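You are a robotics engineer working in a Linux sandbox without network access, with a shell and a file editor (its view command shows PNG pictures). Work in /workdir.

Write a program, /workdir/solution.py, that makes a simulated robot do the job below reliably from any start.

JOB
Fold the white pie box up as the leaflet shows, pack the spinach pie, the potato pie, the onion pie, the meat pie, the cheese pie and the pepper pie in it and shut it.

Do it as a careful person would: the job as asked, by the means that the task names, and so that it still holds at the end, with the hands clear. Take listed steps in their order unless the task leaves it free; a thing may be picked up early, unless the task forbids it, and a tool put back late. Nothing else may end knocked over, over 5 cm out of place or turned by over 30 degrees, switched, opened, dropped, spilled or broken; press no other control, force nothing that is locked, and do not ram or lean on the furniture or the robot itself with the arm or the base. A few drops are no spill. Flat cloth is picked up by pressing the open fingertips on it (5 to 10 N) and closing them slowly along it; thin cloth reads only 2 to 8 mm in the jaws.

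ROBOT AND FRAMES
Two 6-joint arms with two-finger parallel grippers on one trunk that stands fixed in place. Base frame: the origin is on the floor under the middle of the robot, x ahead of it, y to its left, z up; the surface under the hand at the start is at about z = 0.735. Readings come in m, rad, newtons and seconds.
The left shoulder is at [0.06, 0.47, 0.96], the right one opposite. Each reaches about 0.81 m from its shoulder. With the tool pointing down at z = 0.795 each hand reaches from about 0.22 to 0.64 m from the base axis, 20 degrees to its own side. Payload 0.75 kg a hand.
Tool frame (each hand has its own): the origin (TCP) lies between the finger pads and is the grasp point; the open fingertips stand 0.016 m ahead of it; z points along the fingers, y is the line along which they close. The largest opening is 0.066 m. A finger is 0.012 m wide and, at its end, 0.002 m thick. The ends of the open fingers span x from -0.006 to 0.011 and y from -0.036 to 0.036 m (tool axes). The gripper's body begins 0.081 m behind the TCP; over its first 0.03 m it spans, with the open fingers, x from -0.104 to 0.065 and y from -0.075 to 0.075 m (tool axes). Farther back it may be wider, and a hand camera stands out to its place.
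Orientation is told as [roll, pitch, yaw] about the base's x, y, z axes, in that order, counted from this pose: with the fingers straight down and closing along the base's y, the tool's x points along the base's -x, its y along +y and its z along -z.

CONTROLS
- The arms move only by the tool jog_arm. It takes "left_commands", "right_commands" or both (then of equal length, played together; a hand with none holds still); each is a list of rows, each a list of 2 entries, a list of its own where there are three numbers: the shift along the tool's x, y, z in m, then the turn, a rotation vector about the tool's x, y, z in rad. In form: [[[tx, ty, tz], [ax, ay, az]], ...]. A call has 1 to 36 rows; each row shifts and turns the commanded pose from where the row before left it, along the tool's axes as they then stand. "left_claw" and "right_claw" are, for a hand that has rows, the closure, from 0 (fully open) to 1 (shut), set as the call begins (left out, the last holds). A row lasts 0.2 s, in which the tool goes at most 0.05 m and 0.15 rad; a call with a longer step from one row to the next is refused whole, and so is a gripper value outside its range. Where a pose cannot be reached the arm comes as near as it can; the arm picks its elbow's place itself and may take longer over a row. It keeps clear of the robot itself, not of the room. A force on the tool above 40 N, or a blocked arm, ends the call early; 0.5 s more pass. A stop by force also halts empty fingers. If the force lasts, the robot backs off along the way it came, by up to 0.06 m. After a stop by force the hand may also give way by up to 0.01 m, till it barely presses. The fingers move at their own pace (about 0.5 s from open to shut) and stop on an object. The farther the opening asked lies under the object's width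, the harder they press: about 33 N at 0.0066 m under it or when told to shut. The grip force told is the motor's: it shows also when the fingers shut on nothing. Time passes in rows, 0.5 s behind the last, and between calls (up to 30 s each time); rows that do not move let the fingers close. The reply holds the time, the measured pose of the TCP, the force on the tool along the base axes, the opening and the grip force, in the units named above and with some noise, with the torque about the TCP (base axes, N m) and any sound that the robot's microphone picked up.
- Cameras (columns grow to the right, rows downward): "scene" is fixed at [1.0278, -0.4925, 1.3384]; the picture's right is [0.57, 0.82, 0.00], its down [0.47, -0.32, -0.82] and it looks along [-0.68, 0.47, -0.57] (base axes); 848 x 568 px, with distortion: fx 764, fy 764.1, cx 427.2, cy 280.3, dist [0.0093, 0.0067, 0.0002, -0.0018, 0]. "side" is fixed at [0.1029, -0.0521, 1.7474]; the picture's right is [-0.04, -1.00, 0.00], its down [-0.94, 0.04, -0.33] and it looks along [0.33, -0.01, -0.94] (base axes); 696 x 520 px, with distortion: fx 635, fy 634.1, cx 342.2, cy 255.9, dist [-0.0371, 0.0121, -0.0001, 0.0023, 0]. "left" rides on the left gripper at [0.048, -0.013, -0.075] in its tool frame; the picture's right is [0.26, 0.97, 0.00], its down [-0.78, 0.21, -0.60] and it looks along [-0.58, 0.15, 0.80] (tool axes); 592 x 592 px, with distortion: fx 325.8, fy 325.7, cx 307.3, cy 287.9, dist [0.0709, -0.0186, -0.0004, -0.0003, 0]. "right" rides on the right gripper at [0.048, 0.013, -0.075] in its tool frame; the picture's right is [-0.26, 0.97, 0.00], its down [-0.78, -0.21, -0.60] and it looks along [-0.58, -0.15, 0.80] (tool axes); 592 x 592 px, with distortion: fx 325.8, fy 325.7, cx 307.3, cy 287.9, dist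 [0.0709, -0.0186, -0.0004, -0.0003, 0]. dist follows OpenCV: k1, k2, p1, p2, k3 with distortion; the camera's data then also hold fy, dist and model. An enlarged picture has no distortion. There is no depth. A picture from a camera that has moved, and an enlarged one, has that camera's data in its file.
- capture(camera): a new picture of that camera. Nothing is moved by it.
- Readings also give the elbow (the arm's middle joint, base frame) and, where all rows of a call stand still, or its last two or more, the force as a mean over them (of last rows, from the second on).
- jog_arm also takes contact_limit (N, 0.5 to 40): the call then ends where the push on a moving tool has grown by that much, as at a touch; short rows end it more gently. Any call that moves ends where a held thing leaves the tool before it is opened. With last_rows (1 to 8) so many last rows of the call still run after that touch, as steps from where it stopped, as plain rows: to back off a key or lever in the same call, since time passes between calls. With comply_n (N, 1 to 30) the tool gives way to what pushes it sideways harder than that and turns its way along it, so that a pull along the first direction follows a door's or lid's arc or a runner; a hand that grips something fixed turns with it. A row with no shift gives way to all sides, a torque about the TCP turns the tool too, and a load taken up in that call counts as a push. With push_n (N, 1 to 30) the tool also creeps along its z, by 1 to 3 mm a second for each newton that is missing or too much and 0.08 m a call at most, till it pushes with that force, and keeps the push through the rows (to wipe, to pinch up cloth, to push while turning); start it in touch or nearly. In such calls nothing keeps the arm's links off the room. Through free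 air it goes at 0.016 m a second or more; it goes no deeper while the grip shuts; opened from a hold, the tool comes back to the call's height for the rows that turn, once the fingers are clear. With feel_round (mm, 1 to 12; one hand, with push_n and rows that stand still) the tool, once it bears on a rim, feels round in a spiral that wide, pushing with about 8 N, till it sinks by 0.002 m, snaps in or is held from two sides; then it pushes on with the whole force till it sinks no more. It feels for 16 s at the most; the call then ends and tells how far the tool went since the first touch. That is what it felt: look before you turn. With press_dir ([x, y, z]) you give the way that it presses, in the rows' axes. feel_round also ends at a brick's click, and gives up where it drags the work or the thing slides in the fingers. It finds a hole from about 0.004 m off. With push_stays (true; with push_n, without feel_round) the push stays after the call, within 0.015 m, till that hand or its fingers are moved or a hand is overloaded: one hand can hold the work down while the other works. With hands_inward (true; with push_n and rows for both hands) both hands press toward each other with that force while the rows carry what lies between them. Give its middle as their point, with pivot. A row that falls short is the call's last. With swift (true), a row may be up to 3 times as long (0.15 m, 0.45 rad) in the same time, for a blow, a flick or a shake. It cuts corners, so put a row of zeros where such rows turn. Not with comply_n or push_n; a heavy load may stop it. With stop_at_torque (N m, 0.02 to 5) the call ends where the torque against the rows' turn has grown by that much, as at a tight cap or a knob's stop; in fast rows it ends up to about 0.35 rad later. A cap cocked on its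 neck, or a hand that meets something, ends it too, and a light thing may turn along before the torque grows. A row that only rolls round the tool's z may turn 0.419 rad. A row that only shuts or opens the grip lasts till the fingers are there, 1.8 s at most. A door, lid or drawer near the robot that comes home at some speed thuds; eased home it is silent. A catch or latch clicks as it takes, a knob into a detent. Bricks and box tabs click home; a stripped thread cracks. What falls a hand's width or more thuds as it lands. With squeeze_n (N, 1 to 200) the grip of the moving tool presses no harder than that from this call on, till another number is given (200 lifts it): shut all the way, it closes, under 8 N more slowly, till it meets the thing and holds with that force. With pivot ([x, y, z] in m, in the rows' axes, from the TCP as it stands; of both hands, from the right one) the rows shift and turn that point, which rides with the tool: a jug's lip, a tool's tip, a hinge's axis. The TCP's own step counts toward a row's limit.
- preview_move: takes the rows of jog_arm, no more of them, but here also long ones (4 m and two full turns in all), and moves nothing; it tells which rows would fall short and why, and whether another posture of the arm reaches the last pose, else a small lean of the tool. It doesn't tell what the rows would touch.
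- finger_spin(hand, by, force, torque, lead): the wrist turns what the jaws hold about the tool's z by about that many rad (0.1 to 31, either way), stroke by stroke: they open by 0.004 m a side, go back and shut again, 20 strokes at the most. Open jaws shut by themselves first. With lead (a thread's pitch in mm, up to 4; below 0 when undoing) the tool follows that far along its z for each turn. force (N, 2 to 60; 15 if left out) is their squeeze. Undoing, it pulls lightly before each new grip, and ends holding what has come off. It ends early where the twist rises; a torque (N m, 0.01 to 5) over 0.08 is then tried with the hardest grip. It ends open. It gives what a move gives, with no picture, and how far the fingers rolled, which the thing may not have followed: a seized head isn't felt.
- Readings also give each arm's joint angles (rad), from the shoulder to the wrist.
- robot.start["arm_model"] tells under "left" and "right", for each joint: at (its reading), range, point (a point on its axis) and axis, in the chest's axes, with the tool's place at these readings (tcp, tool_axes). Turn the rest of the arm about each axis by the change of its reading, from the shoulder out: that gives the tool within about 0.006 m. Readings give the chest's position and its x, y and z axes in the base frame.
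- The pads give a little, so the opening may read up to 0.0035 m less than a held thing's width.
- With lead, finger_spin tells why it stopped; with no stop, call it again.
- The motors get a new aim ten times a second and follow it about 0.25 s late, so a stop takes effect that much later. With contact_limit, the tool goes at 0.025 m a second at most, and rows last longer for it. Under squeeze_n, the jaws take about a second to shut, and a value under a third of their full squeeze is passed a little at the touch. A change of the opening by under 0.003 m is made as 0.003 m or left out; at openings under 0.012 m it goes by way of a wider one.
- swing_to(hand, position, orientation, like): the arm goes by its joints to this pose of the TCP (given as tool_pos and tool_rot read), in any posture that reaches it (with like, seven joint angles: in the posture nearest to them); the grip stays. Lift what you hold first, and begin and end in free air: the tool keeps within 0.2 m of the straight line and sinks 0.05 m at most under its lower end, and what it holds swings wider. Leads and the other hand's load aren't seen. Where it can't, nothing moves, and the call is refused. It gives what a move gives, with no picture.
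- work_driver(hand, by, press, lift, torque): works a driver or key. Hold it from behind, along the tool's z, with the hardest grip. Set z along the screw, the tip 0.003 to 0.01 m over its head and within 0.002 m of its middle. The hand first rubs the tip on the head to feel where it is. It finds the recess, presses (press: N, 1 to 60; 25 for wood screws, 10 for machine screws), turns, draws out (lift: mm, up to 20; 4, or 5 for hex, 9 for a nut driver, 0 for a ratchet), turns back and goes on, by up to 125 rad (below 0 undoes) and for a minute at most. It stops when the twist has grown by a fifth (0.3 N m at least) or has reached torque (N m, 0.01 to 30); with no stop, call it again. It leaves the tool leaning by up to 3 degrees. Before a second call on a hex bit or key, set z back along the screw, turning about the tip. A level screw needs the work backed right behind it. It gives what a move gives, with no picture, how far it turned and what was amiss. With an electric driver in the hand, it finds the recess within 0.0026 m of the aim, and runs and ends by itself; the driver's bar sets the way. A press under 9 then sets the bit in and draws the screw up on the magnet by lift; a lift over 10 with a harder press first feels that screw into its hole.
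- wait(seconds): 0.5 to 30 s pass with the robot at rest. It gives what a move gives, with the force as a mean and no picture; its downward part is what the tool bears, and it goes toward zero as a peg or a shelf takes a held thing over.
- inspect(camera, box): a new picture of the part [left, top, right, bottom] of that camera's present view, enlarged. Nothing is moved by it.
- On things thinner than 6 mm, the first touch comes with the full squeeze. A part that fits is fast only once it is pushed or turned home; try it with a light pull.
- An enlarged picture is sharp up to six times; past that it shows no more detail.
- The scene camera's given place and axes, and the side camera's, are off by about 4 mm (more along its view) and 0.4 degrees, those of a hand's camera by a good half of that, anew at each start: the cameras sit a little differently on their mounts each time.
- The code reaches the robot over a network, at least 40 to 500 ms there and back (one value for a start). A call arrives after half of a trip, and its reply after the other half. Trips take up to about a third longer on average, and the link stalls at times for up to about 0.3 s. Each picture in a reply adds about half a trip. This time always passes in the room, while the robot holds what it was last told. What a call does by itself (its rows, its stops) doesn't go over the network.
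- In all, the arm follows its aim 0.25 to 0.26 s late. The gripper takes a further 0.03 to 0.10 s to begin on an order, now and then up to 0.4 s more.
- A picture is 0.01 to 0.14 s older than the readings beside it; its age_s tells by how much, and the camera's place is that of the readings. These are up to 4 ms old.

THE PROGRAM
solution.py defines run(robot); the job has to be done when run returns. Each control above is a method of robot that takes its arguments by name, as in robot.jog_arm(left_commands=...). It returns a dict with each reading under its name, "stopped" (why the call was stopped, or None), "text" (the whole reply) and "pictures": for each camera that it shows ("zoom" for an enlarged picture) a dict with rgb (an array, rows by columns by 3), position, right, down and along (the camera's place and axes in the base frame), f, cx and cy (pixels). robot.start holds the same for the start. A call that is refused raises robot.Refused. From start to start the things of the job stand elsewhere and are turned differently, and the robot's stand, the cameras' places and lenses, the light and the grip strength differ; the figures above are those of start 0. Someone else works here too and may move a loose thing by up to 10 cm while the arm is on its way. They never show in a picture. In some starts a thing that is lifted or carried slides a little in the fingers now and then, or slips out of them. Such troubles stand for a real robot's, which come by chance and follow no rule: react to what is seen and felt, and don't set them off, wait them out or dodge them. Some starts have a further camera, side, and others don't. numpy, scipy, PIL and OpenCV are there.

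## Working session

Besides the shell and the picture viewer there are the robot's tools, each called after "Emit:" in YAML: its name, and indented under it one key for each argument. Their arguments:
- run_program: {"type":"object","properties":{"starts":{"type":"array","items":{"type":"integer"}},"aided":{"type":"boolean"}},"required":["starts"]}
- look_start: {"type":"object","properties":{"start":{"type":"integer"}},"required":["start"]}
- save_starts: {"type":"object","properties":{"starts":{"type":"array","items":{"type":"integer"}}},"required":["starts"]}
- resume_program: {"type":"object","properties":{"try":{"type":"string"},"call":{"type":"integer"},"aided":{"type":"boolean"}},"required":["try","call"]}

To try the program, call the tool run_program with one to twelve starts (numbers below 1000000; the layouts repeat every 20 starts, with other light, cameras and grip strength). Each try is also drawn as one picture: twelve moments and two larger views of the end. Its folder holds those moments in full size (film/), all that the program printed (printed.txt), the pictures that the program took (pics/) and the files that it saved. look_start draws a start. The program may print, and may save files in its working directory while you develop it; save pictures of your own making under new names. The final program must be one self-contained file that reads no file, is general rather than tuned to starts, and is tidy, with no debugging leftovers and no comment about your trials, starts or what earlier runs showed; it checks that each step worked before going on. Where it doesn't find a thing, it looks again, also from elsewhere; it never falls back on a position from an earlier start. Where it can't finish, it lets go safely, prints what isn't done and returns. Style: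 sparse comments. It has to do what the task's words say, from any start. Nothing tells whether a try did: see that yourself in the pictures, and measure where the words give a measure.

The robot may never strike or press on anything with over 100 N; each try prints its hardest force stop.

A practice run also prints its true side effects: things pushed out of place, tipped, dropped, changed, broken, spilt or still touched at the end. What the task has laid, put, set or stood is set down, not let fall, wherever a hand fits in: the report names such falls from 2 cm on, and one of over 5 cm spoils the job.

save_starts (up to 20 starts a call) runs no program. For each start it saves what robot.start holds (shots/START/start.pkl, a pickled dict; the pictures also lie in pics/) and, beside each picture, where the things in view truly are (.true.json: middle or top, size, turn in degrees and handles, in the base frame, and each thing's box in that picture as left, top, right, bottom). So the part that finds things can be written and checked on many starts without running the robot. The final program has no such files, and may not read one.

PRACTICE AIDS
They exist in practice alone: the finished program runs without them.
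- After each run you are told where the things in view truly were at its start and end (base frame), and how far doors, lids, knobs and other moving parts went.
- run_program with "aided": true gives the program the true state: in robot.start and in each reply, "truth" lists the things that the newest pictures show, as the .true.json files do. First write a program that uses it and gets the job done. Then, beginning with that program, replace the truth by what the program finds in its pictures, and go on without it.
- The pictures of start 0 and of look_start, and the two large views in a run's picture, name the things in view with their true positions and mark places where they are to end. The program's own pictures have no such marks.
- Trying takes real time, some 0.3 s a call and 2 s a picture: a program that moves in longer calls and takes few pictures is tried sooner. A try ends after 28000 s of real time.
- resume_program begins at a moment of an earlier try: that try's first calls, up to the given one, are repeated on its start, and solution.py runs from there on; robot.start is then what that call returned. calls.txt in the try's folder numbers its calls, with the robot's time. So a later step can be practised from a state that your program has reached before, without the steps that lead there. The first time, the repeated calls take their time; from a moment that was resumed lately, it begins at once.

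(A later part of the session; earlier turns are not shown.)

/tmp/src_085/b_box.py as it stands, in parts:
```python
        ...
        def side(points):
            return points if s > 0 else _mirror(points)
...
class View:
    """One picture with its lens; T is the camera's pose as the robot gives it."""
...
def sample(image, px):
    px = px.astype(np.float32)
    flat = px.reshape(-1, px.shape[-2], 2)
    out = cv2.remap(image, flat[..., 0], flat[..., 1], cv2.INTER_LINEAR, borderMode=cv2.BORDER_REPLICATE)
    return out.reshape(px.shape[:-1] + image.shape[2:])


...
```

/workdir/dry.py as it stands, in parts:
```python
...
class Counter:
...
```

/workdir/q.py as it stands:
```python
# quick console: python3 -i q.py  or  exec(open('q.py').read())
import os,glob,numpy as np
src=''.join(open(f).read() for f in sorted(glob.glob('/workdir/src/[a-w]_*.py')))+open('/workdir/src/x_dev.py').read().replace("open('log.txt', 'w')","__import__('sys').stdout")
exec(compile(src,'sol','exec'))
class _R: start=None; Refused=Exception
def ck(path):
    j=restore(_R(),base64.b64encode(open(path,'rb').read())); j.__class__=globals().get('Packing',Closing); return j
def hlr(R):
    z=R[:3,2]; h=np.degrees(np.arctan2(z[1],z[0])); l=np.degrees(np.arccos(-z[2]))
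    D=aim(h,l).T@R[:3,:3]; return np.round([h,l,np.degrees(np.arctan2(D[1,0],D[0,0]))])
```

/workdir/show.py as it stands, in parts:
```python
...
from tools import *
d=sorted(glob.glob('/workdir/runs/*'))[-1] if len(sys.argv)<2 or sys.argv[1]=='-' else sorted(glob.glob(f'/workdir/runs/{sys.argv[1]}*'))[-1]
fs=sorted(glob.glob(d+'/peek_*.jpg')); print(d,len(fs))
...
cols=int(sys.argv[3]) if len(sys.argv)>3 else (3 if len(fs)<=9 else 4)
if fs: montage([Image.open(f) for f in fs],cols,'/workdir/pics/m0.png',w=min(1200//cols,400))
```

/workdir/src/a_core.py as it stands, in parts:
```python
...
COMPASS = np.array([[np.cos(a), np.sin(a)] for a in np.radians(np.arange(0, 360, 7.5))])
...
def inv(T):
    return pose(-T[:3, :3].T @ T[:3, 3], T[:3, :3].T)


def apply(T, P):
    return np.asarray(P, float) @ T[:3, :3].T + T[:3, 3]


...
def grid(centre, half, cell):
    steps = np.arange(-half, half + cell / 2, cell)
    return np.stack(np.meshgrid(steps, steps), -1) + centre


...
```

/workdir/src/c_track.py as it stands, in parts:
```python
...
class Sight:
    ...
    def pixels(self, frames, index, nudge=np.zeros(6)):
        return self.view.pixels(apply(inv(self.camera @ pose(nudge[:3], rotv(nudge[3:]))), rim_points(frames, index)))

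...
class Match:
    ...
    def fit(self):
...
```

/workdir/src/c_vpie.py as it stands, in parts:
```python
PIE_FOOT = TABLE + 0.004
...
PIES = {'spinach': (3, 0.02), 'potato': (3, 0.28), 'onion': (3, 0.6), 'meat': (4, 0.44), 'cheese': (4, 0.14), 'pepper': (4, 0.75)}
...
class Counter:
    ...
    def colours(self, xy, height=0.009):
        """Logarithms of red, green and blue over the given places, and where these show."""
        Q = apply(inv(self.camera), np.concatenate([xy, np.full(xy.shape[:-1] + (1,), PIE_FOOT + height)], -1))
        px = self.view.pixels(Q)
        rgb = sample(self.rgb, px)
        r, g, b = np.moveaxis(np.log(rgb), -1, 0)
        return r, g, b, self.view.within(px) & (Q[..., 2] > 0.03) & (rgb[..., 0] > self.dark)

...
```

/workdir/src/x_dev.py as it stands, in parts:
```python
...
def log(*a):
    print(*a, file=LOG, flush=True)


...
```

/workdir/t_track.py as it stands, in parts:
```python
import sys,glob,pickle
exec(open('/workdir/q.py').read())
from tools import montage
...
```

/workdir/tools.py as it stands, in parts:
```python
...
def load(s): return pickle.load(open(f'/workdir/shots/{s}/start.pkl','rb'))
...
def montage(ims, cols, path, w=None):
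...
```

Emit:
run_program:
  starts: [41,43,45,44]
  aided: true

```text
start 41: the program ran to its end; ended at 1001 s after 579 calls; force stops 0; side effects: none; picture: runs/085_start41/film.png
truly, at the start (base frame, m): white pie box middle [0.509, 0.019, 0.736], turned -10.0 degrees; spinach pie middle [0.378, -0.237, 0.75], turned -109.0 degrees; white pie box inside top [0.509, 0.021, 0.738], turned -10.0 degrees; potato pie middle [0.455, -0.256, 0.75], turned -100.0 degrees; onion pie middle [0.533, -0.276, 0.75], turned -91.0 degrees; meat pie middle [0.362, -0.316, 0.75], turned -109.0 degrees; cheese pie middle [0.44, -0.335, 0.75], turned -100.0 degrees; pepper pie middle [0.518, -0.354, 0.75], turned -91.0 degrees; white pie box left front ear middle [0.377, -0.08, 0.736], turned to -0.0 degrees (shut 90.0, open 0.0); white pie box left side middle [0.397, 0.038, 0.736], turned to 0.0 degrees (shut 90.0, open 0.0); white pie box front wall middle [0.489, -0.097, 0.736], turned to -0.0 degrees (shut 90.0, open 0.0); white pie box wall top middle [0.485, -0.122, 0.736], turned to 0.0 degrees (shut 90.0, open 0.0); white pie box inner wall middle [0.48, -0.146, 0.736], turned to 0.0 degrees (shut 90.0, open 0.0); white pie box left back ear middle [0.417, 0.154, 0.736], turned to 0.0 degrees (shut 90.0, open 0.0); pierced wind cover middle [0.432, -0.505, 0.77], turned -90.0 degrees; bowl grommet middle [0.337, -0.5, 0.755], turned -90.0 degrees
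truly, at the end (base frame, m): white pie box middle [0.382, -0.007, 0.736], turned 0.0 degrees; spinach pie middle [0.349, 0.05, 0.749], turned -91.0 degrees; white pie box inside top [0.382, -0.005, 0.738], turned 0.0 degrees; potato pie middle [0.419, 0.049, 0.749], turned -85.0 degrees; onion pie middle [0.348, -0.005, 0.749], turned -92.0 degrees; meat pie middle [0.417, -0.011, 0.749], turned -90.0 degrees; cheese pie middle [0.416, -0.064, 0.749], turned -89.0 degrees; pepper pie middle [0.347, -0.063, 0.749], turned -92.0 degrees; baking tray middle [0.449, -0.296, 0.739], turned -103.0 degrees; bowl grommet middle [0.337, -0.5, 0.755], turned -90.0 degrees; pierced wind cover middle [0.432, -0.505, 0.77], turned -90.0 degrees; white pie box wall top middle [0.381, -0.101, 0.78], turned to 80.0 degrees (shut 90.0, open 0.0); white pie box left front ear middle [0.317, -0.1, 0.758], turned to 89.5 degrees (shut 90.0, open 0.0); white pie box front wall middle [0.381, -0.104, 0.758], turned to 89.4 degrees (shut 90.0, open 0.0); white pie box inner wall middle [0.381, -0.097, 0.76], turned to 98.9 degrees (shut 90.0, open 0.0); white pie box lid flap middle [0.381, -0.093, 0.758], turned to 87.0 degrees (shut 90.0, open 0.0)
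truly, parts that move: white pie box left front ear turns from 90 (shut) to 0 (open) degrees: -0 at the start, -8.4 to 149.3 on the way, 89.5 at the end; white pie box left side turns from 90 (shut) to 0 (open) degrees: 0 at the start, 0 to 140.1 on the way, 89.4 at the end; white pie box front wall turns from 90 (shut) to 0 (open) degrees: -0 at the start, -1 to 91.5 on the way, 89.4 at the end; white pie box wall top turns from 90 (shut) to 0 (open) degrees: 0 at the start, 0 to 90.8 on the way, 80 at the end; white pie box inner wall turns from 90 (shut) to 0 (open) degrees: 0 at the start, 0 to 109.7 on the way, 98.9 at the end; white pie box left back ear turns from 90 (shut) to 0 (open) degrees: 0 at the start, -0.5 to 160.2 on the way, 92.9 at the end; white pie box back wall turns from 90 (shut) to 0 (open) degrees: -0 at the start, -4.1 to 90.7 on the way, 38.5 at the end; white pie box left lid wing turns from 90 (shut) to 0 (open) degrees: 0 at the start, 0 to 171 on the way, 99.2 at the end
DONE

start 43: the program ran to its end; ended at 1031 s after 615 calls; force stops 0; side effects: none; picture: runs/085_start43/film.png
truly, at the start (base frame, m): white pie box middle [0.424, 0.06, 0.736], turned -7.0 degrees; spinach pie middle [0.469, -0.24, 0.75], turned -82.0 degrees; white pie box inside top [0.424, 0.061, 0.738], turned -7.0 degrees; potato pie middle [0.546, -0.22, 0.75], turned -73.0 degrees; onion pie middle [0.624, -0.201, 0.75], turned -64.0 degrees; meat pie middle [0.492, -0.317, 0.75], turned -82.0 degrees; cheese pie middle [0.57, -0.297, 0.75], turned -73.0 degrees; pepper pie middle [0.647, -0.277, 0.75], turned -64.0 degrees; bowl grommet middle [0.337, -0.45, 0.755], turned -90.0 degrees; white pie box left side middle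 [0.312, 0.074, 0.736], turned to 0.0 degrees (shut 90.0, open 0.0); pierced wind cover middle [0.432, -0.455, 0.77], turned -90.0 degrees; white pie box left front ear middle [0.297, -0.045, 0.736], turned to -0.0 degrees (shut 90.0, open 0.0); white pie box front wall middle [0.409, -0.058, 0.736], turned to -0.0 degrees (shut 90.0, open 0.0); brass shaft sleeve middle [0.332, -0.53, 0.775], turned -90.0 degrees; white pie box wall top middle [0.406, -0.082, 0.736], turned to 0.0 degrees (shut 90.0, open 0.0); white pie box inner wall middle [0.403, -0.107, 0.736], turned to 0.0 degrees (shut 90.0, open 0.0)
truly, at the end (base frame, m): white pie box middle [0.393, -0.003, 0.736], turned -1.0 degrees; spinach pie middle [0.353, 0.05, 0.749], turned -32.0 degrees; white pie box inside top [0.393, -0.001, 0.738], turned -1.0 degrees; potato pie middle [0.426, 0.05, 0.749], turned -29.0 degrees; onion pie middle [0.35, -0.007, 0.749], turned -29.0 degrees; meat pie middle [0.43, -0.004, 0.749], turned -88.0 degrees; cheese pie middle [0.427, -0.057, 0.749], turned 1.0 degrees; pepper pie middle [0.357, -0.056, 0.749], turned -4.0 degrees; bowl grommet middle [0.337, -0.45, 0.755], turned -90.0 degrees; pierced wind cover middle [0.432, -0.455, 0.77], turned -90.0 degrees; brass shaft sleeve middle [0.332, -0.53, 0.775], turned -90.0 degrees; white pie box wall top middle [0.392, -0.096, 0.78], turned to 78.8 degrees (shut 90.0, open 0.0); clay pipe bowl middle [0.412, -0.555, 0.772], turned -90.0 degrees; white pie box left front ear middle [0.327, -0.095, 0.758], turned to 89.6 degrees (shut 90.0, open 0.0); white pie box front wall middle [0.392, -0.099, 0.758], turned to 89.5 degrees (shut 90.0, open 0.0); white pie box inner wall middle [0.392, -0.092, 0.76], turned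 to 100.1 degrees (shut 90.0, open 0.0)
truly, parts that move: white pie box left side turns from 90 (shut) to 0 (open) degrees: 0 at the start, 0 to 140.2 on the way, 90.2 at the end; white pie box left front ear turns from 90 (shut) to 0 (open) degrees: -0 at the start, -8.7 to 146.2 on the way, 89.6 at the end; white pie box front wall turns from 90 (shut) to 0 (open) degrees: -0 at the start, -1.1 to 91.4 on the way, 89.5 at the end; white pie box wall top turns from 90 (shut) to 0 (open) degrees: 0 at the start, 0 to 89 on the way, 78.8 at the end; white pie box inner wall turns from 90 (shut) to 0 (open) degrees: 0 at the start, 0 to 110.3 on the way, 100.1 at the end; white pie box left back ear turns from 90 (shut) to 0 (open) degrees: 0 at the start, -0.8 to 161.7 on the way, 93.7 at the end; white pie box back wall turns from 90 (shut) to 0 (open) degrees: -0 at the start, -3.6 to 90.7 on the way, 38.6 at the end; white pie box left lid wing turns from 90 (shut) to 0 (open) degrees: 0 at the start, 0 to 170.1 on the way, 100.2 at the end
DONE

start 45: the program ran to its end; ended at 949 s after 604 calls; force stops 0; side effects: none; picture: runs/085_start45/film.png
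truly, at the start (base frame, m): white pie box middle [0.354, -0.029, 0.736], turned -10.0 degrees; spinach pie middle [0.272, -0.287, 0.75], turned -95.0 degrees; white pie box inside top [0.354, -0.027, 0.738], turned -10.0 degrees; potato pie middle [0.352, -0.286, 0.75], turned -86.0 degrees; onion pie middle [0.432, -0.285, 0.75], turned -77.0 degrees; meat pie middle [0.277, -0.367, 0.75], turned -95.0 degrees; cheese pie middle [0.357, -0.366, 0.75], turned -86.0 degrees; pepper pie middle [0.437, -0.365, 0.75], turned -77.0 degrees; white pie box left side middle [0.243, -0.009, 0.736], turned to 0.0 degrees (shut 90.0, open 0.0); white pie box left front ear middle [0.222, -0.127, 0.736], turned to 0.0 degrees (shut 90.0, open 0.0); white pie box front wall middle [0.333, -0.145, 0.736], turned to -0.0 degrees (shut 90.0, open 0.0); white pie box wall top middle [0.329, -0.17, 0.736], turned to 0.0 degrees (shut 90.0, open 0.0); white pie box inner wall middle [0.324, -0.194, 0.736], turned to 0.0 degrees (shut 90.0, open 0.0); white pie box left back ear middle [0.264, 0.107, 0.736], turned to 0.0 degrees (shut 90.0, open 0.0); white pie box back wall middle [0.375, 0.087, 0.736], turned to -0.0 degrees (shut 90.0, open 0.0); white pie box right side middle [0.465, -0.049, 0.736], turned to 0.0 degrees (shut 90.0, open 0.0)
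truly, at the end (base frame, m): white pie box middle [0.384, -0.011, 0.736], turned -1.0 degrees; spinach pie middle [0.347, 0.047, 0.749], turned -153.0 degrees; white pie box inside top [0.384, -0.009, 0.738], turned -1.0 degrees; potato pie middle [0.423, 0.042, 0.749], turned -89.0 degrees; onion pie middle [0.345, -0.015, 0.749], turned -34.0 degrees; meat pie middle [0.421, -0.017, 0.749], turned -93.0 degrees; cheese pie middle [0.419, -0.069, 0.749], turned -90.0 degrees; pepper pie middle [0.347, -0.063, 0.749], turned -3.0 degrees; baking tray middle [0.356, -0.326, 0.739], turned -89.0 degrees; pierced wind cover middle [0.382, -0.505, 0.77], turned -90.0 degrees; bowl grommet middle [0.287, -0.5, 0.755], turned -90.0 degrees; white pie box wall top middle [0.382, -0.104, 0.78], turned to 79.1 degrees (shut 90.0, open 0.0); white pie box left front ear middle [0.317, -0.103, 0.758], turned to 89.5 degrees (shut 90.0, open 0.0); white pie box front wall middle [0.382, -0.108, 0.758], turned to 89.4 degrees (shut 90.0, open 0.0); white pie box inner wall middle [0.382, -0.101, 0.76], turned to 99.7 degrees (shut 90.0, open 0.0); brass shaft sleeve middle [0.282, -0.58, 0.775], turned -90.0 degrees
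truly, parts that move: white pie box left side turns from 90 (shut) to 0 (open) degrees: 0 at the start, 0 to 140.3 on the way, 89.5 at the end; white pie box left front ear turns from 90 (shut) to 0 (open) degrees: 0 at the start, -8.8 to 150 on the way, 89.5 at the end; white pie box front wall turns from 90 (shut) to 0 (open) degrees: -0 at the start, -2.6 to 91.5 on the way, 89.4 at the end; white pie box wall top turns from 90 (shut) to 0 (open) degrees: 0 at the start, 0 to 85 on the way, 79.1 at the end; white pie box inner wall turns from 90 (shut) to 0 (open) degrees: 0 at the start, 0 to 110.5 on the way, 99.7 at the end; white pie box left back ear turns from 90 (shut) to 0 (open) degrees: 0 at the start, -0.6 to 160 on the way, 93 at the end; white pie box back wall turns from 90 (shut) to 0 (open) degrees: -0 at the start, -3.2 to 38.2 on the way, 38.2 at the end; white pie box right side turns from 90 (shut) to 0 (open) degrees: 0 at the start, 0 to 139 on the way, 89.7 at the end
DONE

start 44: the program ran to its end; ended at 1172 s after 591 calls; force stops 0; side effects: none; picture: runs/085_start44/film.png
truly, at the start (base frame, m): white pie box middle [0.408, 0.109, 0.736], turned 39.0 degrees; spinach pie middle [0.372, -0.209, 0.75], turned -109.0 degrees; white pie box inside top [0.407, 0.11, 0.738], turned 39.0 degrees; potato pie middle [0.45, -0.227, 0.75], turned -100.0 degrees; onion pie middle [0.528, -0.246, 0.75], turned -91.0 degrees; meat pie middle [0.357, -0.288, 0.75], turned -109.0 degrees; cheese pie middle [0.435, -0.306, 0.75], turned -100.0 degrees; pepper pie middle [0.513, -0.324, 0.75], turned -91.0 degrees; white pie box left side middle [0.32, 0.038, 0.736], turned to 0.0 degrees (shut 90.0, open 0.0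); white pie box left front ear middle [0.396, -0.055, 0.736], turned to 0.0 degrees (shut 90.0, open 0.0); pierced wind cover middle [0.432, -0.455, 0.77], turned -90.0 degrees; white pie box left back ear middle [0.247, 0.13, 0.736], turned to 0.0 degrees (shut 90.0, open 0.0); clay pipe bowl middle [0.412, -0.555, 0.772], turned -90.0 degrees; bowl grommet middle [0.337, -0.45, 0.755], turned -90.0 degrees; brass shaft sleeve middle [0.332, -0.53, 0.775], turned -90.0 degrees; white pie box front wall middle [0.482, 0.017, 0.736], turned to -0.0 degrees (shut 90.0, open 0.0)
truly, at the end (base frame, m): white pie box middle [0.386, -0.009, 0.736], turned 0.0 degrees; spinach pie middle [0.415, 0.051, 0.749], turned -149.0 degrees; white pie box inside top [0.386, -0.008, 0.738], turned 0.0 degrees; potato pie middle [0.35, 0.045, 0.749], turned -84.0 degrees; onion pie middle [0.349, -0.011, 0.749], turned -91.0 degrees; meat pie middle [0.42, -0.015, 0.749], turned -89.0 degrees; cheese pie middle [0.42, -0.065, 0.749], turned -87.0 degrees; pepper pie middle [0.352, -0.065, 0.749], turned -89.0 degrees; bowl grommet middle [0.337, -0.45, 0.755], turned -90.0 degrees; pierced wind cover middle [0.432, -0.455, 0.77], turned -90.0 degrees; baking tray middle [0.444, -0.267, 0.739], turned -103.0 degrees; brass shaft sleeve middle [0.332, -0.53, 0.775], turned -90.0 degrees; white pie box wall top middle [0.387, -0.103, 0.78], turned to 81.0 degrees (shut 90.0, open 0.0); white pie box left front ear middle [0.323, -0.103, 0.758], turned to 89.5 degrees (shut 90.0, open 0.0); white pie box front wall middle [0.387, -0.106, 0.758], turned to 89.4 degrees (shut 90.0, open 0.0); clay pipe bowl middle [0.412, -0.555, 0.772], turned -90.0 degrees
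truly, parts that move: white pie box left side turns from 90 (shut) to 0 (open) degrees: 0 at the start, 0 to 139.6 on the way, 89.4 at the end; white pie box left front ear turns from 90 (shut) to 0 (open) degrees: 0 at the start, -7.5 to 149.8 on the way, 89.5 at the end; white pie box left back ear turns from 90 (shut) to 0 (open) degrees: 0 at the start, -0.5 to 161.3 on the way, 93.9 at the end; white pie box front wall turns from 90 (shut) to 0 (open) degrees: -0 at the start, -1.8 to 91.5 on the way, 89.4 at the end; white pie box back wall turns from 90 (shut) to 0 (open) degrees: -0 at the start, -3.9 to 90.7 on the way, 39.2 at the end; white pie box left lid wing turns from 90 (shut) to 0 (open) degrees: 0 at the start, 0 to 172 on the way, 101.3 at the end; white pie box lid turns from 90 (shut) to 0 (open) degrees: 0 at the start, -3.3 to 92.2 on the way, 92.2 at the end; white pie box right back ear turns from 90 (shut) to 0 (open) degrees: 0 at the start, -0.9 to 161.9 on the way, 93.5 at the end
DONE
```

```bash
cd /workdir; cut -c1-200 runs/085_start41/log.txt | grep -v "^@.*down\|close" | head -150
```

```text
STAGE 0 measuring the flat box
left 7 x=524 y=25 yaw=-9
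right 7 x=515 y=15 yaw=-10
cal 1.4084516751167715 [[ 18.5  -3.3  -1.4 -49.2 -32.2  21.8  -0.5  -0.7  -2.9   6.4   1.6  -0.9  -0.3   0.1   0.2   2.8   7.7  -0.1]
 [  5.7   2.4  -3.2 -35.7 -13.4  32.6   0.5   0.7   0.4   2.6   1.1   0.9  -0.2  -0.1  -0.1  -1.1   0.8   0.1]]
scene 607 0.93
side 530 0.98
STATE x=515 y=14 yaw=-10
CHECKPOINT 1 39 t 75
STAGE 1 folding the sides up
edge 0.3639517886191608
look 45 l 1453 0.97 CHG x=-0 y=0 yaw=0 ERR x=6 y=-5 yaw=-0
look 55 l 1579 0.93 CHG x=15 y=-4 yaw=-3 ERR x=7 y=-4 yaw=-0
look 59 l 1542 0.93 CHG x=1 y=-0 yaw=0 ERR x=7 y=-4 yaw=-0
take lip 0.002
look 69 r 969 0.73 CHG x=17 y=4 yaw=3 ERR x=8 y=-4 yaw=-0
take ('side', 1) 0.0021
@ 73 folded | x=407 y=60 yaw=-0 roll=40 side+=139 ear+=-4
look 84 r 998 0.82 CHG x=-21 y=2 yaw=-2 pitch=-5 ERR x=8 y=-6 yaw=-0
look 88 r 941 0.89 CHG x=1 y=1 yaw=0 ERR x=8 y=-5 yaw=-0
take ('side', -1) 0.0021
@ 92 folded | x=375 y=62 yaw=1 ear-=-4 side-=139 lid=7 lip=2 wing+=3
look 104 l 1515 0.87 CHG x=4 y=-1 yaw=-1 ERR x=6 y=-5 yaw=-1
STATE x=414 y=54 yaw=-1 side+=80 side-=81
CHECKPOINT 2 104 t 197
STAGE 2 folding the back ears in
look 112 l 1120 0.84 CHG x=2 y=0 yaw=0 ERR x=8 y=-5 yaw=-0
@ 116 ('heel', 1) | x=408 y=59 yaw=-0 side-=81 side+=75 heel+=166
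look 122 l 1286 0.86 CHG x=-0 y=-0 yaw=-0 side+=-5 ERR x=8 y=-5 yaw=-0
@ 126 ('heel', -1) | x=407 y=59 yaw=-0 side-=75 heel-=160 side+=75
look 134 l 1466 0.90 CHG x=-3 y=-2 yaw=0 side-=4 ERR x=6 y=-5 yaw=-0
STATE x=412 y=51 yaw=-1 side+=75 heel+=98 side-=74 heel-=93
CHECKPOINT 3 134 t 259
STAGE 3 folding the front ears in
look 141 r 933 0.85 CHG x=1 y=-1 yaw=0 ERR x=6 y=-6 yaw=-0
@ 145 ('ear', 1) | x=406 y=57 yaw=-0 side-=73 heel-=93 side+=76 ear+=142 heel+=95
look 154 r 961 0.86 CHG x=0 y=0 yaw=0 ERR x=7 y=-6 yaw=-0
@ 158 ('ear', -1) | x=406 y=57 yaw=-0 ear-=149 side-=84 heel-=93 side+=81 ear+=83 heel+=95
look 166 r 1494 0.82 CHG x=-2 y=1 yaw=-0 ear-=5 ERR x=7 y=-7 yaw=-0
STATE x=411 y=52 yaw=-0 side+=81 ear+=84 heel+=96 side-=76 ear-=87 heel-=93
CHECKPOINT 4 166 t 323
STAGE 4 rolling the front
look 171 l 1251 0.88 CHG x=-0 y=1 yaw=-0 ERR x=6 y=-6 yaw=-0
take ('side', -1) 0.002
look 178 r 1105 0.87 CHG x=-1 y=4 yaw=0 ERR x=7 y=-8 yaw=-0
take inner 0.0021
@ 186 front up | x=403 y=88 yaw=0 ear-=88 side-=91 front=43 inner=2 heel-=93 ear+=83
@ 190 over | x=403 y=88 yaw=0 ear-=110 side-=90 front=92 top=60 inner=18 heel-=93 ear+=100
@ 194 pinch 0.0083 | x=402 y=87 yaw=0 ear-=90 side-=90 front=90 top=70 inner=110 heel-=93 ear+=90
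look 202 l 823 0.93 CHG x=0 y=2 yaw=-0 ERR x=8 y=-5 yaw=-0 inner=4
# 208 ['heard: click, click']
@ 209 push 8 0.0087 [-47 -94   9] [ 39 -99  44] | x=403 y=87 yaw=0 ear-=90 side-=90 front=90 top=81 inner=100 side+=89 ear+=90 heel+=95
look 219 l 1454 0.94 CHG x=1 y=-5 yaw=-0 ERR x=6 y=-5 yaw=-0
STATE x=411 y=-5 yaw=-0 front=90 top=80 inner=100 side+=89 ear+=90 heel+=95 side-=89 ear-=90 heel-=94
CHECKPOINT 5 219 t 412
STAGE 5 folding the flaps of the lid
look 224 r 1055 0.92 CHG x=-0 y=-0 yaw=0 ERR x=6 y=-5 yaw=-0
take ('side', -1) 0.0019
look 232 l 1098 0.93 CHG x=-0 y=-3 yaw=-0 rise=4 ERR x=5 y=-5 yaw=-0
take ('wing', -1) 0.002
look 244 l 1000 0.92 CHG x=1 y=-2 yaw=-0 ERR x=7 y=-5 yaw=-0
take ('wing', 1) 0.002
look 256 l 1044 0.95 CHG x=2 y=-0 yaw=-0 ERR x=7 y=-4 yaw=-0
take lip 0.002
look 269 l 1028 0.97 CHG x=1 y=0 yaw=-0 ERR x=6 y=-4 yaw=-0
look 273 l 849 0.96 CHG x=-0 y=0 yaw=0 ERR x=6 y=-4 yaw=-0
@ 283 flat | x=385 y=-4 yaw=1 pitch=2 ear-=90 side-=88 heel-=93 wing-=171 lip=57 wing+=58
look 290 l 1360 0.91 CHG x=1 y=-1 yaw=-1 ERR x=7 y=-3 yaw=-0
look 294 l 907 0.93 CHG x=0 y=-2 yaw=0 ERR x=7 y=-5 yaw=-0
@ 304 flat | x=385 y=-6 yaw=-1 side-=88 heel-=93 wing-=101 lip=57 heel+=95 wing+=172
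look 311 l 1449 0.92 CHG x=-2 y=4 yaw=1 wing+=4 ERR x=6 y=-4 yaw=-0
look 315 l 1077 0.92 CHG x=-1 y=-0 yaw=0 ERR x=5 y=-4 yaw=-0
@ 323 flat | x=384 y=-4 yaw=-0 ear-=90 side-=88 heel-=93 wing-=101 lip=124 wing+=102
look 330 l 1399 0.92 CHG x=1 y=0 yaw=-0 ERR x=7 y=-3 yaw=-1
STATE x=391 y=-8 yaw=-1 front=90 top=80 inner=100 lip=72 side+=88 ear+=90 heel+=96 wing+=102 side-=89 ear-=90 heel-=94 wing-=99
CHECKPOINT 6 332 t 614
STAGE 6 raising the back and the lid
look 339 l 1279 0.88 CHG x=-0 y=-1 yaw=0 ERR x=6 y=-5 yaw=-0
take ('wing', -1) 0.002
look 350 l 1261 0.89 CHG x=-0 y=1 yaw=-0 ERR x=6 y=-4 yaw=-0
@ 354 up | x=384 y=2 yaw=-1 ear-=90 side-=88 front=89 top=80 inner=99 wing-=99 lid=9 side+=89 ear+=90 lip=72 heel+=95 wing+=102
look 362 r 1506 0.83 CHG x=-1 y=-3 yaw=-0 back=-10 ERR x=7 y=-5 yaw=-0
STATE x=389 y=-12 yaw=-1 front=89 top=80 inner=100 back=38 lip=72 side+=88 ear+=90 heel+=95 wing+=101 side-=88 ear-=90 heel-=93 wing-=99
CHECKPOINT 7 362 t 668
STAGE 7 packing the pies
look 366 r 1502 0.82 CHG x=0 y=-0 yaw=0 ERR x=7 y=-5 yaw=-0
pies 367 in box
pies 371 loose spi(0.85 387,-244 e9,-7) oni(0.84 542,-282 e9,-6) che(0.81 446,-340 e6,-5) pep(0.79 523,-359 e5,-5) pot(0.78 464,-263 e9,-7) mea(0.78 368,-321 e6,-5)
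gripped 0.0432 2.0 [-0.3  0.9 -0.2]
look 386 r 1068 0.86 CHG x=-0 y=0 yaw=-0 ERR x=7 y=-5 yaw=-0
look 396 r 1509 0.82 CHG x=-0 y=-1 yaw=0 ERR x=7 y=-5 yaw=-0
pies 397 in box spi(0.82 -30,55 e10,-7)
pies 401 loose mea(0.83 367,-322 e5,-6) che(0.81 446,-340 e6,-5) pep(0.79 523,-359 e5,-5) pot(0.79 464,-264 e9,-8) oni(0.75 541,-283 e8,-7)
gripped 0.0421 3.5 [3.6 1.5 0.8]
look 415 r 1152 0.84 CHG x=1 y=0 yaw=-0 ERR x=8 y=-5 yaw=-0
look 425 r 1496 0.81 CHG x=-0 y=-0 yaw=0 ERR x=7 y=-5 yaw=-0
pies 426 in box spi(0.81 -30,56 e10,-5) pot(0.80 41,56 e11,-4)
pies 430 loose mea(0.83 367,-322 e5,-6) che(0.81 446,-340 e6,-5) pep(0.79 523,-359 e5,-5) oni(0.76 541,-282 e8,-6)
gripped 0.0413 3.8 [-1.2 -1.3  1.2]
look 446 r 1071 0.89 CHG x=-1 y=-0 yaw=0 ERR x=7 y=-5 yaw=-0
look 456 r 1498 0.82 CHG x=1 y=-0 yaw=-0 ERR x=7 y=-5 yaw=-0
pies 457 in box oni(0.86 -31,2 e10,-5) pot(0.80 -30,55 e10,-7 IS spinach) pot(0.79 41,56 e11,-5)
pies 461 loose mea(0.84 367,-321 e5,-5) che(0.80 445,-340 e5,-5) pep(0.78 523,-359 e5,-5)
gripped 0.0386 2.9 [ 0.4  1.1 -0.8]
look 476 r 1116 0.87 CHG x=0 y=1 yaw=-0 ERR x=7 y=-5 yaw=-0
look 486 r 1503 0.82 CHG x=-0 y=-1 yaw=0 ERR x=7 y=-5 yaw=-0
pies 487 in box oni(0.86 -32,2 e9,-5) spi(0.82 -30,55 e10,-7) pot(0.80 40,55 e10,-6) mea(0.77 35,-3 e6,-5)
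pies 491 loose che(0.81 446,-340 e6,-5) pep(0.79 523,-359 e5,-5)
gripped 0.0377 2.9 [ 3.2  1.8 -0.2]
look 505 r 1228 0.87 CHG x=-0 y=0 yaw=0 ERR x=7 y=-5 yaw=-0
look 515 r 1495 0.82 CHG x=-0 y=-0 yaw=0 ERR x=7 y=-5 yaw=-0
pies 516 in box oni(0.86 -31,2 e10,-5) che(0.83 35,-57 e7,-5) pot(0.81 -30,55 e10,-7 IS spinach) pot(0.79 40,56 e10,-5) mea(0.78 36,-3 e7,-5)
pies 518 loose pep(0.77 523,-360 e5,-6)
gripped 0.0381 3.2 [ 0.7  0.9 -0.5]
look 533 r 1224 0.90 CHG x=-0 y=0 yaw=0 ERR x=7 y=-5 yaw=0
look 543 r 1500 0.82 CHG x=0 y=-0 yaw=-0 ERR x=7 y=-5 yaw=-0
pies 544 in box pep(0.85 -35,-57 e5,-5) oni(0.85 -32,1 e8,-6) che(0.82 33,-58 e5,-6) spi(0.80 -31,54 e8,-8) pot(0.78 39,54 e9,-7) mea(0.74 35,-4 e6,-6)
STATE x=388 y=-13 yaw=-1 front=89 top=80 inner=101 back=38 lip=72 side+=88 ear+=90 heel+=96 wing+=101 side-=88 ear-=90 heel-=93 wing-=99
CHECKPOINT 8 544 t 933
STAGE 8 shutting the lid
look 549 r 1316 0.88 CHG x=-1 y=-0 yaw=-0 ERR x=5 y=-6 yaw=-0
@ 559 up 0.0144 | x=382 y=-6 yaw=-1 ear-=90 front=90 top=80 inner=99 wing-=99 lid=61 ear+=90 lip=72 wing+=102
@ 563 lid 82 | x=382 y=-8 yaw=-1 ear-=90 front=89 top=80 inner=99 lid=76 ear+=90 lip=98 wing+=102
@ 570 pressed | x=382 y=-7 yaw=-0 ear-=90 front=89 top=80 inner=99 wing-=99 lid=92 ear+=90 lip=88 wing+=102
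@ 573 off | x=382 y=-7 yaw=-0 ear-=90 front=89 top=80 inner=99 wing-=99 lid=93 ear+=90 lip=87 wing+=102
look 578 r 1260 0.81 CHG x=1 y=2 yaw=0 side-=4 ERR x=6 y=-4 yaw=-0
STATE x=387 y=-11 yaw=-0 front=89 top=80 inner=101 back=90 lid=90 lip=88 side+=91 ear+=90 heel+=96 wing+=101 side-=92 ear-=90 heel-=93 wing-=99
CHECKPOINT 9 578 t 996
```

View /workdir/runs/085_start41/film.png

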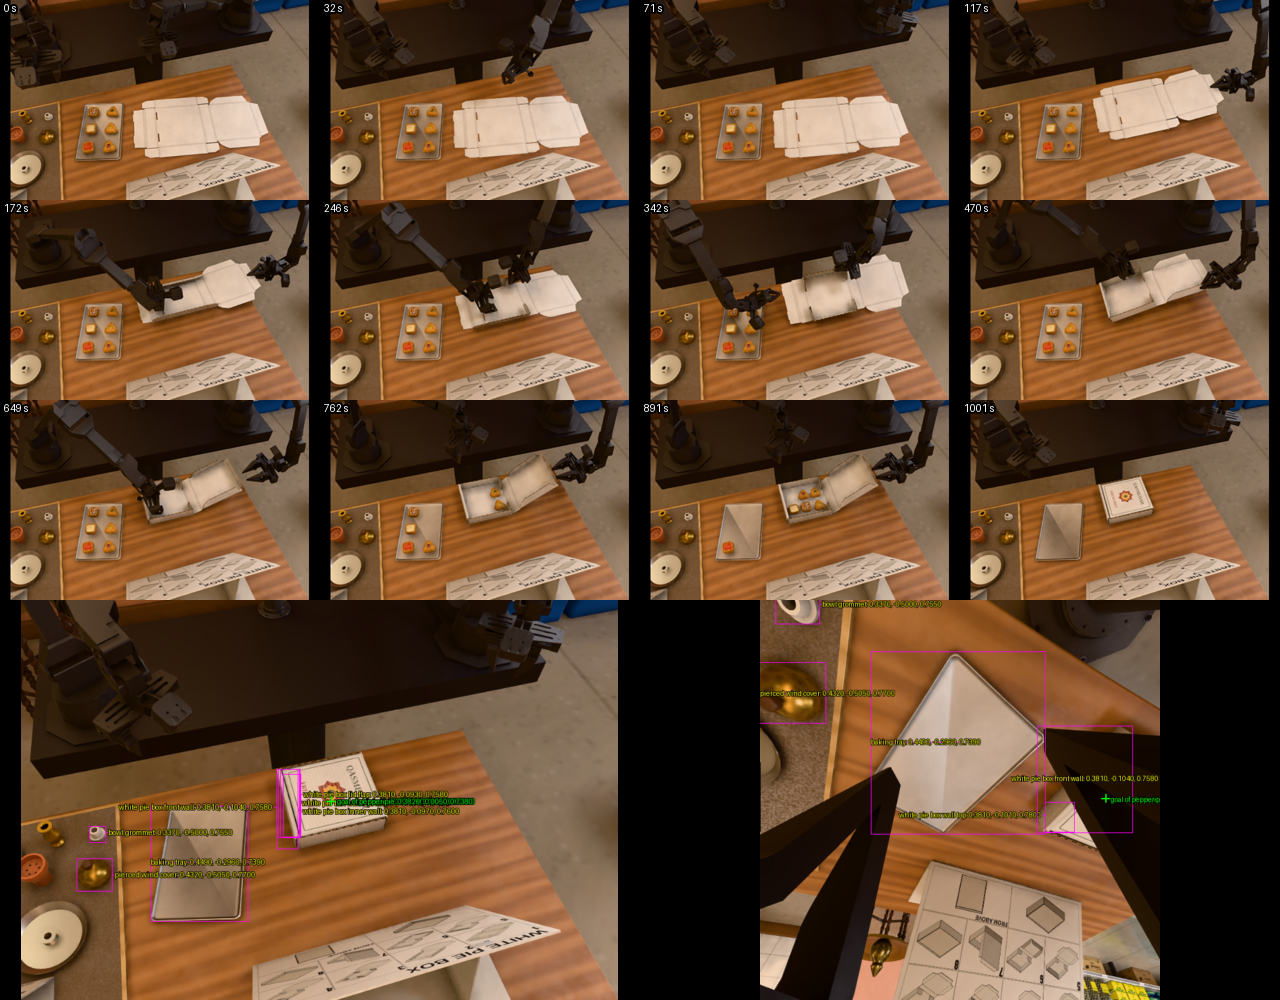

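```bash
cd /workdir && cat > sm.py <<'EOF'
# summary of dev logs: sm.py 085 [v]
import sys,glob,re,numpy as np
for d in sorted(glob.glob(f'/workdir/runs/{sys.argv[1]}*')):
    L=open(d+'/log.txt').read().splitlines(); print('==',d[-11:],[l for l in L if l.startswith('CHECK')][-1:])
    offs=[[float(x) for x in re.search(r'ERR x=(\S+) y=(\S+) yaw=(\S+)',l).groups()] for l in L if 'ERR x' in l]
    off=np.median(offs,0) if offs else 0
    sh=[float(l.split()[4]) for l in L if l.startswith('look')]
    g=[round(float(l.split()[1])*1000) for l in L if l.startswith('gripped')]
    print('  off',off,'share',np.percentile(sh,[0,10,50]) if sh else '','grips',g,*[l[:9] for l in L if re.match(r'cal |left |right ',l)])
    for l in L:
        bad=re.match('TROUBLE|STOPPED|#|Trace|\w+Error|  File',l) and 'click, click' not in l
        if l.startswith('look'):
            bad=float(l.split()[4])<.72
            if 'ERR x' in l:
                e=l.split('ERR')[1].split(); v=np.array([float(x.split('=')[1]) for x in e[:3]])-off
                bad|=abs(v).max()>4.5 or any(abs(float(x.split('=')[1]))>7 for x in e[3:])
        if l.startswith('take'): bad=not .0015<float(l.split()[-1])<.003
        if re.search('tilt\d',l): bad=True
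        if bad: print('  ',l[:210])
    push=[l for l in L if re.match(r'@ \d+ push',l)]; pin=[l for l in L if re.match(r'@ \d+ pinch',l)]
    print('   pinch',[' '.join(re.findall(r'0\.0\d+|top=\d+|inner=\d+',l)) for l in pin],'push',[l.split()[3] for l in push],'flat',[re.findall(r'(?:wing.|lip)=1[1-9]\d',l) for l in L if re.match(r'@ \d+ flat',l)])
    for l in L:
        if re.match(r'@ \d+ (lid 82|off)',l): print('  ',re.sub(r'(ear.|x|y|yaw|side.|heel.)=\S+ ?','',l))
    print('  ',[l for l in L if l.startswith('STATE')][-1:])
EOF
python3 sm.py 085
```

```text
== 085_start41 ['CHECKPOINT 9 578 t 996']
  off [ 7. -5.  0.] share [0.73 0.82 0.88] grips [43, 42, 41, 39, 38, 38] left 7 x= right 7 x cal 1.408
   pinch ['0.0083 top=70 inner=110'] push ['8'] flat [['wing-=171'], ['wing+=172'], ['lip=124']]
   @ 563 lid 82 | front=89 top=80 inner=99 lid=76 lip=98 wing+=102
   @ 573 off | front=89 top=80 inner=99 wing-=99 lid=93 lip=87 wing+=102
   ['STATE x=387 y=-11 yaw=-0 front=89 top=80 inner=101 back=90 lid=90 lip=88 side+=91 ear+=90 heel+=96 wing+=101 side-=92 ear-=90 heel-=93 wing-=99']
== 085_start43 ['CHECKPOINT 9 614 t 1026']
  off [-3. -5.  0.] share [0.72  0.864 0.92 ] grips [41, 42, 43, 40, 37, 38] left 7 x= right 7 x cal 1.272
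   pinch ['0.0083 top=70 inner=110'] push ['8'] flat [['wing-=170'], ['wing+=172'], ['lip=122']]
   @ 599 lid 82 | front=90 top=79 inner=100 lid=76 lip=99 wing+=102
   @ 609 off | front=90 top=79 inner=100 wing-=100 lid=93 lip=87 wing+=102
   ['STATE x=389 y=-8 yaw=-1 front=88 top=73 inner=100 back=90 lid=91 lip=88 side+=89 ear+=90 heel+=97 wing+=101 side-=91 ear-=90 heel-=95 wing-=101']
== 085_start44 ['CHECKPOINT 9 590 t 1166']
  off [ 3. -2.  0.] share [0.8  0.86 0.92] grips [44, 42, 43, 39, 37, 37] left 7 x= right 7 x cal 1.077
   pinch ['0.0085 top=70 inner=110'] push ['8'] flat [['wing-=172'], ['wing+=172'], ['lip=121']]
   @ 575 lid 82 | front=89 lid=76 wing+=102 top=81 inner=98 lip=99
   @ 585 off | front=89 wing-=101 lid=92 wing+=102 top=81 inner=98 lip=88
   ['STATE x=389 y=-11 yaw=-0 front=90 top=80 inner=101 back=90 lid=91 lip=88 side+=90 ear+=90 heel+=95 wing+=101 side-=91 ear-=90 heel-=94 wing-=101']
== 085_start45 ['CHECKPOINT 9 603 t 945']
  off [ 3. -2.  0.] share [0.87  0.916 0.95 ] grips [43, 40, 42, 37, 37, 38] left 7 x= right 7 x cal 1.581
   STOPPED stopped in row 4 (right hand): the held thing left the tool; the commanded pose is now the measured one
   pinch ['0.0083 top=70 inner=110'] push ['8'] flat [['wing-=169'], ['wing+=172'], ['lip=124']]
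   @ 588 lid 82 | front=90 top=79 inner=100 lid=77 lip=98 wing+=102
   @ 598 off | front=89 top=79 inner=100 lid=93 wing-=99 lip=87 wing+=102
   ['STATE x=387 y=-13 yaw=-2 front=91 top=73 inner=102 back=89 lid=91 lip=88 side+=90 ear+=90 heel+=94 wing+=101 side-=91 ear-=90 heel-=94 wing-=99']/workdir/sm.py:11: SyntaxWarning: invalid escape sequence '\w'
  bad=re.match('TROUBLE|STOPPED|#|Trace|\w+Error|  File',l) and 'click, click' not in l
/workdir/sm.py:18: SyntaxWarning: invalid escape sequence '\d'
  if re.search('tilt\d',l): bad=True
```

```bash
cd /workdir && sed -i "s/re.match('TROUBLE/re.match(r'TROUBLE/; s/re.search('tilt/re.search(r'tilt/" sm.py; grep -B3 -A2 STOPPED runs/085_start45/log.txt | cut -c1-150; grep -h "pies.*close" runs/085_start44/log.txt | cut -c1-80 | head -6; grep -h "^pies" runs/085_*/log.txt | grep -o "([01]\.[0-9]*" | tr -d '(' | sort -n | awk '{a[NR]=$1} END{print a[1],a[5],a[int(NR/10)],a[int(NR/2)],NR}'; grep -h "^STATE" runs/085_start4[345]/log.txt | awk 'NR%9>=2 && NR%9<=4' | cut -c1-120
```

```text
STAGE 8 shutting the lid
look 574 r 1641 0.96 CHG x=-0 y=0 yaw=-0 ERR x=3 y=-2 yaw=-0 top=-6
@ 583 up 0.0169 | x=386 y=-9 yaw=-1 ear-=90 front=90 top=79 inner=100 lid=62 wing-=99 ear+=90 lip=72 wing+=102
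STOPPED stopped in row 4 (right hand): the held thing left the tool; the commanded pose is now the measured one
@ 588 lid 82 | x=384 y=-13 yaw=-2 ear-=90 front=90 top=79 inner=100 lid=77 ear+=90 lip=98 wing+=102
@ 595 pressed | x=384 y=-11 yaw=-1 ear-=90 front=89 top=79 inner=100 lid=92 wing-=99 ear+=90 lip=89 wing+=102
pies 389 close 75 8 pot(0.88 454,-231 e4,-4)
pies 391 close 80 8 pot(0.87 455,-232 e5,-5)
pies 418 close 130 20 spi(0.97 377,-214 e5,-5)
pies 420 close 130 20 spi(0.97 377,-212 e5,-3)
pies 447 close 90 8 oni(0.89 532,-250 e4,-4)
pies 449 close 90 8 oni(0.88 533,-250 e5,-4)
0.56 0.60 0.71 0.85 219
STATE x=412 y=56 yaw=-0 side+=79 wing+=2 side-=82
STATE x=410 y=53 yaw=-0 front=2 lid=-2 side+=74 heel+=96 side-=72 heel-=93
STATE x=407 y=56 yaw=-0 side+=81 ear+=83 heel+=95 side-=76 ear-=84 heel-=94
STATE x=413 y=53 yaw=-0 top=2 inner=2 side+=80 side-=81
STATE x=411 y=50 yaw=-0 side+=74 heel+=95 side-=73 heel-=95
STATE x=410 y=52 yaw=-0 top=2 inner=2 side+=81 ear+=83 heel+=94 side-=75 ear-=88 heel-=95
STATE x=412 y=53 yaw=-0 inner=2 side+=79 side-=81
STATE x=410 y=50 yaw=-0 inner=2 side+=72 heel+=97 side-=71 heel-=93
STATE x=408 y=54 yaw=-0 side+=80 ear+=85 heel+=93 side-=74 ear-=87 heel-=93
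```

```bash
cd /workdir && grep -H "^pies" runs/085_*/log.txt | grep -E "\(0\.(5|6[0-7])" | sed -E 's/[a-z]{3}\((0\.(6[89]|[789].)|1\.)[^)]*\) ?//g' | cut -c10-150 | head -30; cat > t_name.py <<'EOF'
exec(open('/workdir/q.py').read())
from tools import montage
def loadview(d):
    v=View.__new__(View); v.rgb=cv2.imdecode(d['png'],1); v.f,v.c,v.dist,v.T=d['f'],d['c'],d['dist'],d['T']; v.size=np.array(v.rgb.shape[1::-1]); v.camera=d['camera']; return v
def crop(c,place,h=.016,half=.03):
    xy=grid(place,half,.0004); Q=apply(inv(c.camera),np.dstack([xy,np.full(xy.shape[:2],PIE_FOOT+h)])); return sample(c.view.rgb,c.view.pixels(Q))
if __name__=='__main__':
    ims=[]
    for run in sorted(glob.glob('runs/085*')):
        f=[f for f in sorted(glob.glob(run+'/pie_*')) if pickle.load(open(f,'rb'))['tag']=='loose'][0]
        r=pickle.load(open(f,'rb')); v=loadview(r['view']); c=Counter(v,v.camera)
        for name in PIES:
            p=c.fit(np.array(r['true'][name]['centre'][:2])); im=crop(c,p.place).copy(); cv2.putText(im,p.name[:3]+'%.2f'%p.score,(2,12),0,.45,(0,0,255),1); cv2.rectangle(im,(68,68),(82,82),(0,0,255)); ims.append(im)
    montage(ims,6,'pics/m0.png')
EOF
python3 t_name.py
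```

```text
start43/log.txt:pies 372 loose oni(0.65 621,-206 e-3,-5)
start43/log.txt:pies 408 loose oni(0.65 621,-207 e-3,-6)
start43/log.txt:pies 443 loose oni(0.65 621,-206 e-3,-5)
start43/log.txt:pies 509 in box mea(0.59 38,-0 e-2,-5)
start43/log.txt:pies 541 in box che(0.67 37,-54 e-2,-5) mea(0.62 38,-1 e-2,-6)
start43/log.txt:pies 578 in box che(0.67 36,-55 e-3,-6) mea(0.63 37,-2 e-4,-6)
start44/log.txt:pies 415 loose mea(0.60 286,-283 e-71,5)
start44/log.txt:pies 503 loose oni(0.56 432,-375 e-3,-69 IS cheese)
start44/log.txt:pies 530 loose oni(0.57 469,-384 e-44,-60 IS pepper)
start45/log.txt:pies 428 loose mea(0.65 277,-369 e0,-2)
start45/log.txt:pies 486 loose oni(0.58 209,-376 e-68,-9 IS meat)
```

View /workdir/pics/m0.png

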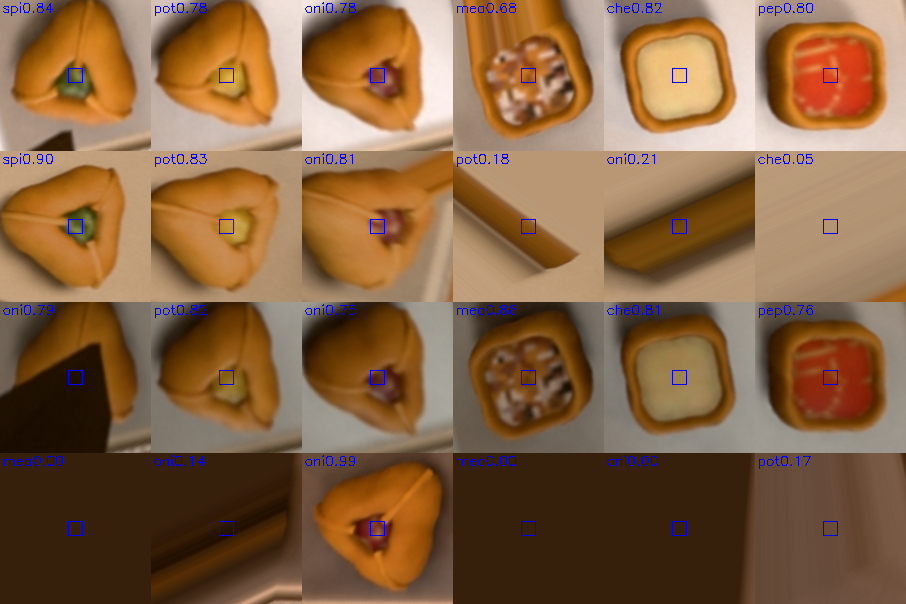

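```bash
cd /workdir && cat > t_name2.py <<'EOF'
exec(open('/workdir/t_name.py').read().split("if __name__")[0])
import collections
from multiprocessing import Pool
def one(f):
    r=pickle.load(open(f,'rb')); v=loadview(r['view']); c=Counter(v,v.camera); out=[]
    for name,t in r['true'].items():
        if t['centre'][2]>.755: continue
        p=c.fit(np.array(t['centre'][:2]))
        if p.score<.45 or p.corners!=PIES[name][0]: continue
        R,G,B,shown=c.colours(grid(p.place,.006 if p.corners==3 else .009,.001),.016)
        if not shown.all(): out.append((name,r['tag'][:5],p.score,None)); continue
        rg,gb=(R-G).ravel(),(G-B).ravel()
        cr,cg,cb,_=c.colours((p.place+.015*COMPASS)[None],.014)
        out.append((name,r['tag'][:5],p.score,(np.percentile(rg,15),np.median(rg),np.percentile(gb,15),np.median(cr-cg),np.median(cg-cb),p.name==name)))
    return out
res=sum(Pool(2).map(one,sorted(glob.glob('runs/085*/pie_*'))),[])
np.set_printoptions(precision=2)
for name in PIES:
    A=np.array([x[3] for x in res if x[0]==name and x[3]])
    print(name,len(A),'hidden',sum(x[0]==name and not x[3] for x in res),'right',A[:,5].mean().round(2),*[f'{k} {np.percentile(A[:,i],[0,5,50,95,100])}' for i,k in enumerate(('rg15','rg50','gb15'))])
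print('crust',np.percentile(A[:,3],[0,50,100]),np.percentile(A[:,4],[0,50,100]))
EOF
OMP_NUM_THREADS=1 OPENBLAS_NUM_THREADS=1 python3 t_name2.py
```

```text
spinach 57 hidden 15 right 0.46 rg15 [-0.03 -0.03  0.05  0.36  0.45] rg50 [0.06 0.12 0.28 0.45 0.47] gb15 [0.17 0.3  0.6  0.86 0.98]
potato 73 hidden 3 right 0.95 rg15 [0.22 0.23 0.26 0.39 0.45] rg50 [0.29 0.3  0.34 0.45 0.5 ] gb15 [0.27 0.47 0.79 1.06 1.09]
onion 63 hidden 4 right 0.98 rg15 [0.36 0.39 0.45 0.57 0.58] rg50 [0.41 0.44 0.54 0.74 0.79] gb15 [-0.    0.12  0.24  0.38  0.42]
meat 50 hidden 5 right 1.0 rg15 [0.24 0.24 0.27 0.37 0.39] rg50 [0.34 0.37 0.43 0.55 0.57] gb15 [0.2  0.21 0.26 0.31 0.34]
cheese 53 hidden 2 right 1.0 rg15 [0.13 0.14 0.17 0.27 0.27] rg50 [0.14 0.16 0.18 0.28 0.28] gb15 [0.3  0.32 0.37 0.44 0.45]
pepper 54 hidden 6 right 1.0 rg15 [0.71 0.73 0.78 0.91 0.92] rg50 [0.89 0.89 1.03 1.18 1.2 ] gb15 [0.23 0.37 0.61 0.77 0.86]
crust [0.57 0.86 1.08] [0.71 0.88 1.14]
```

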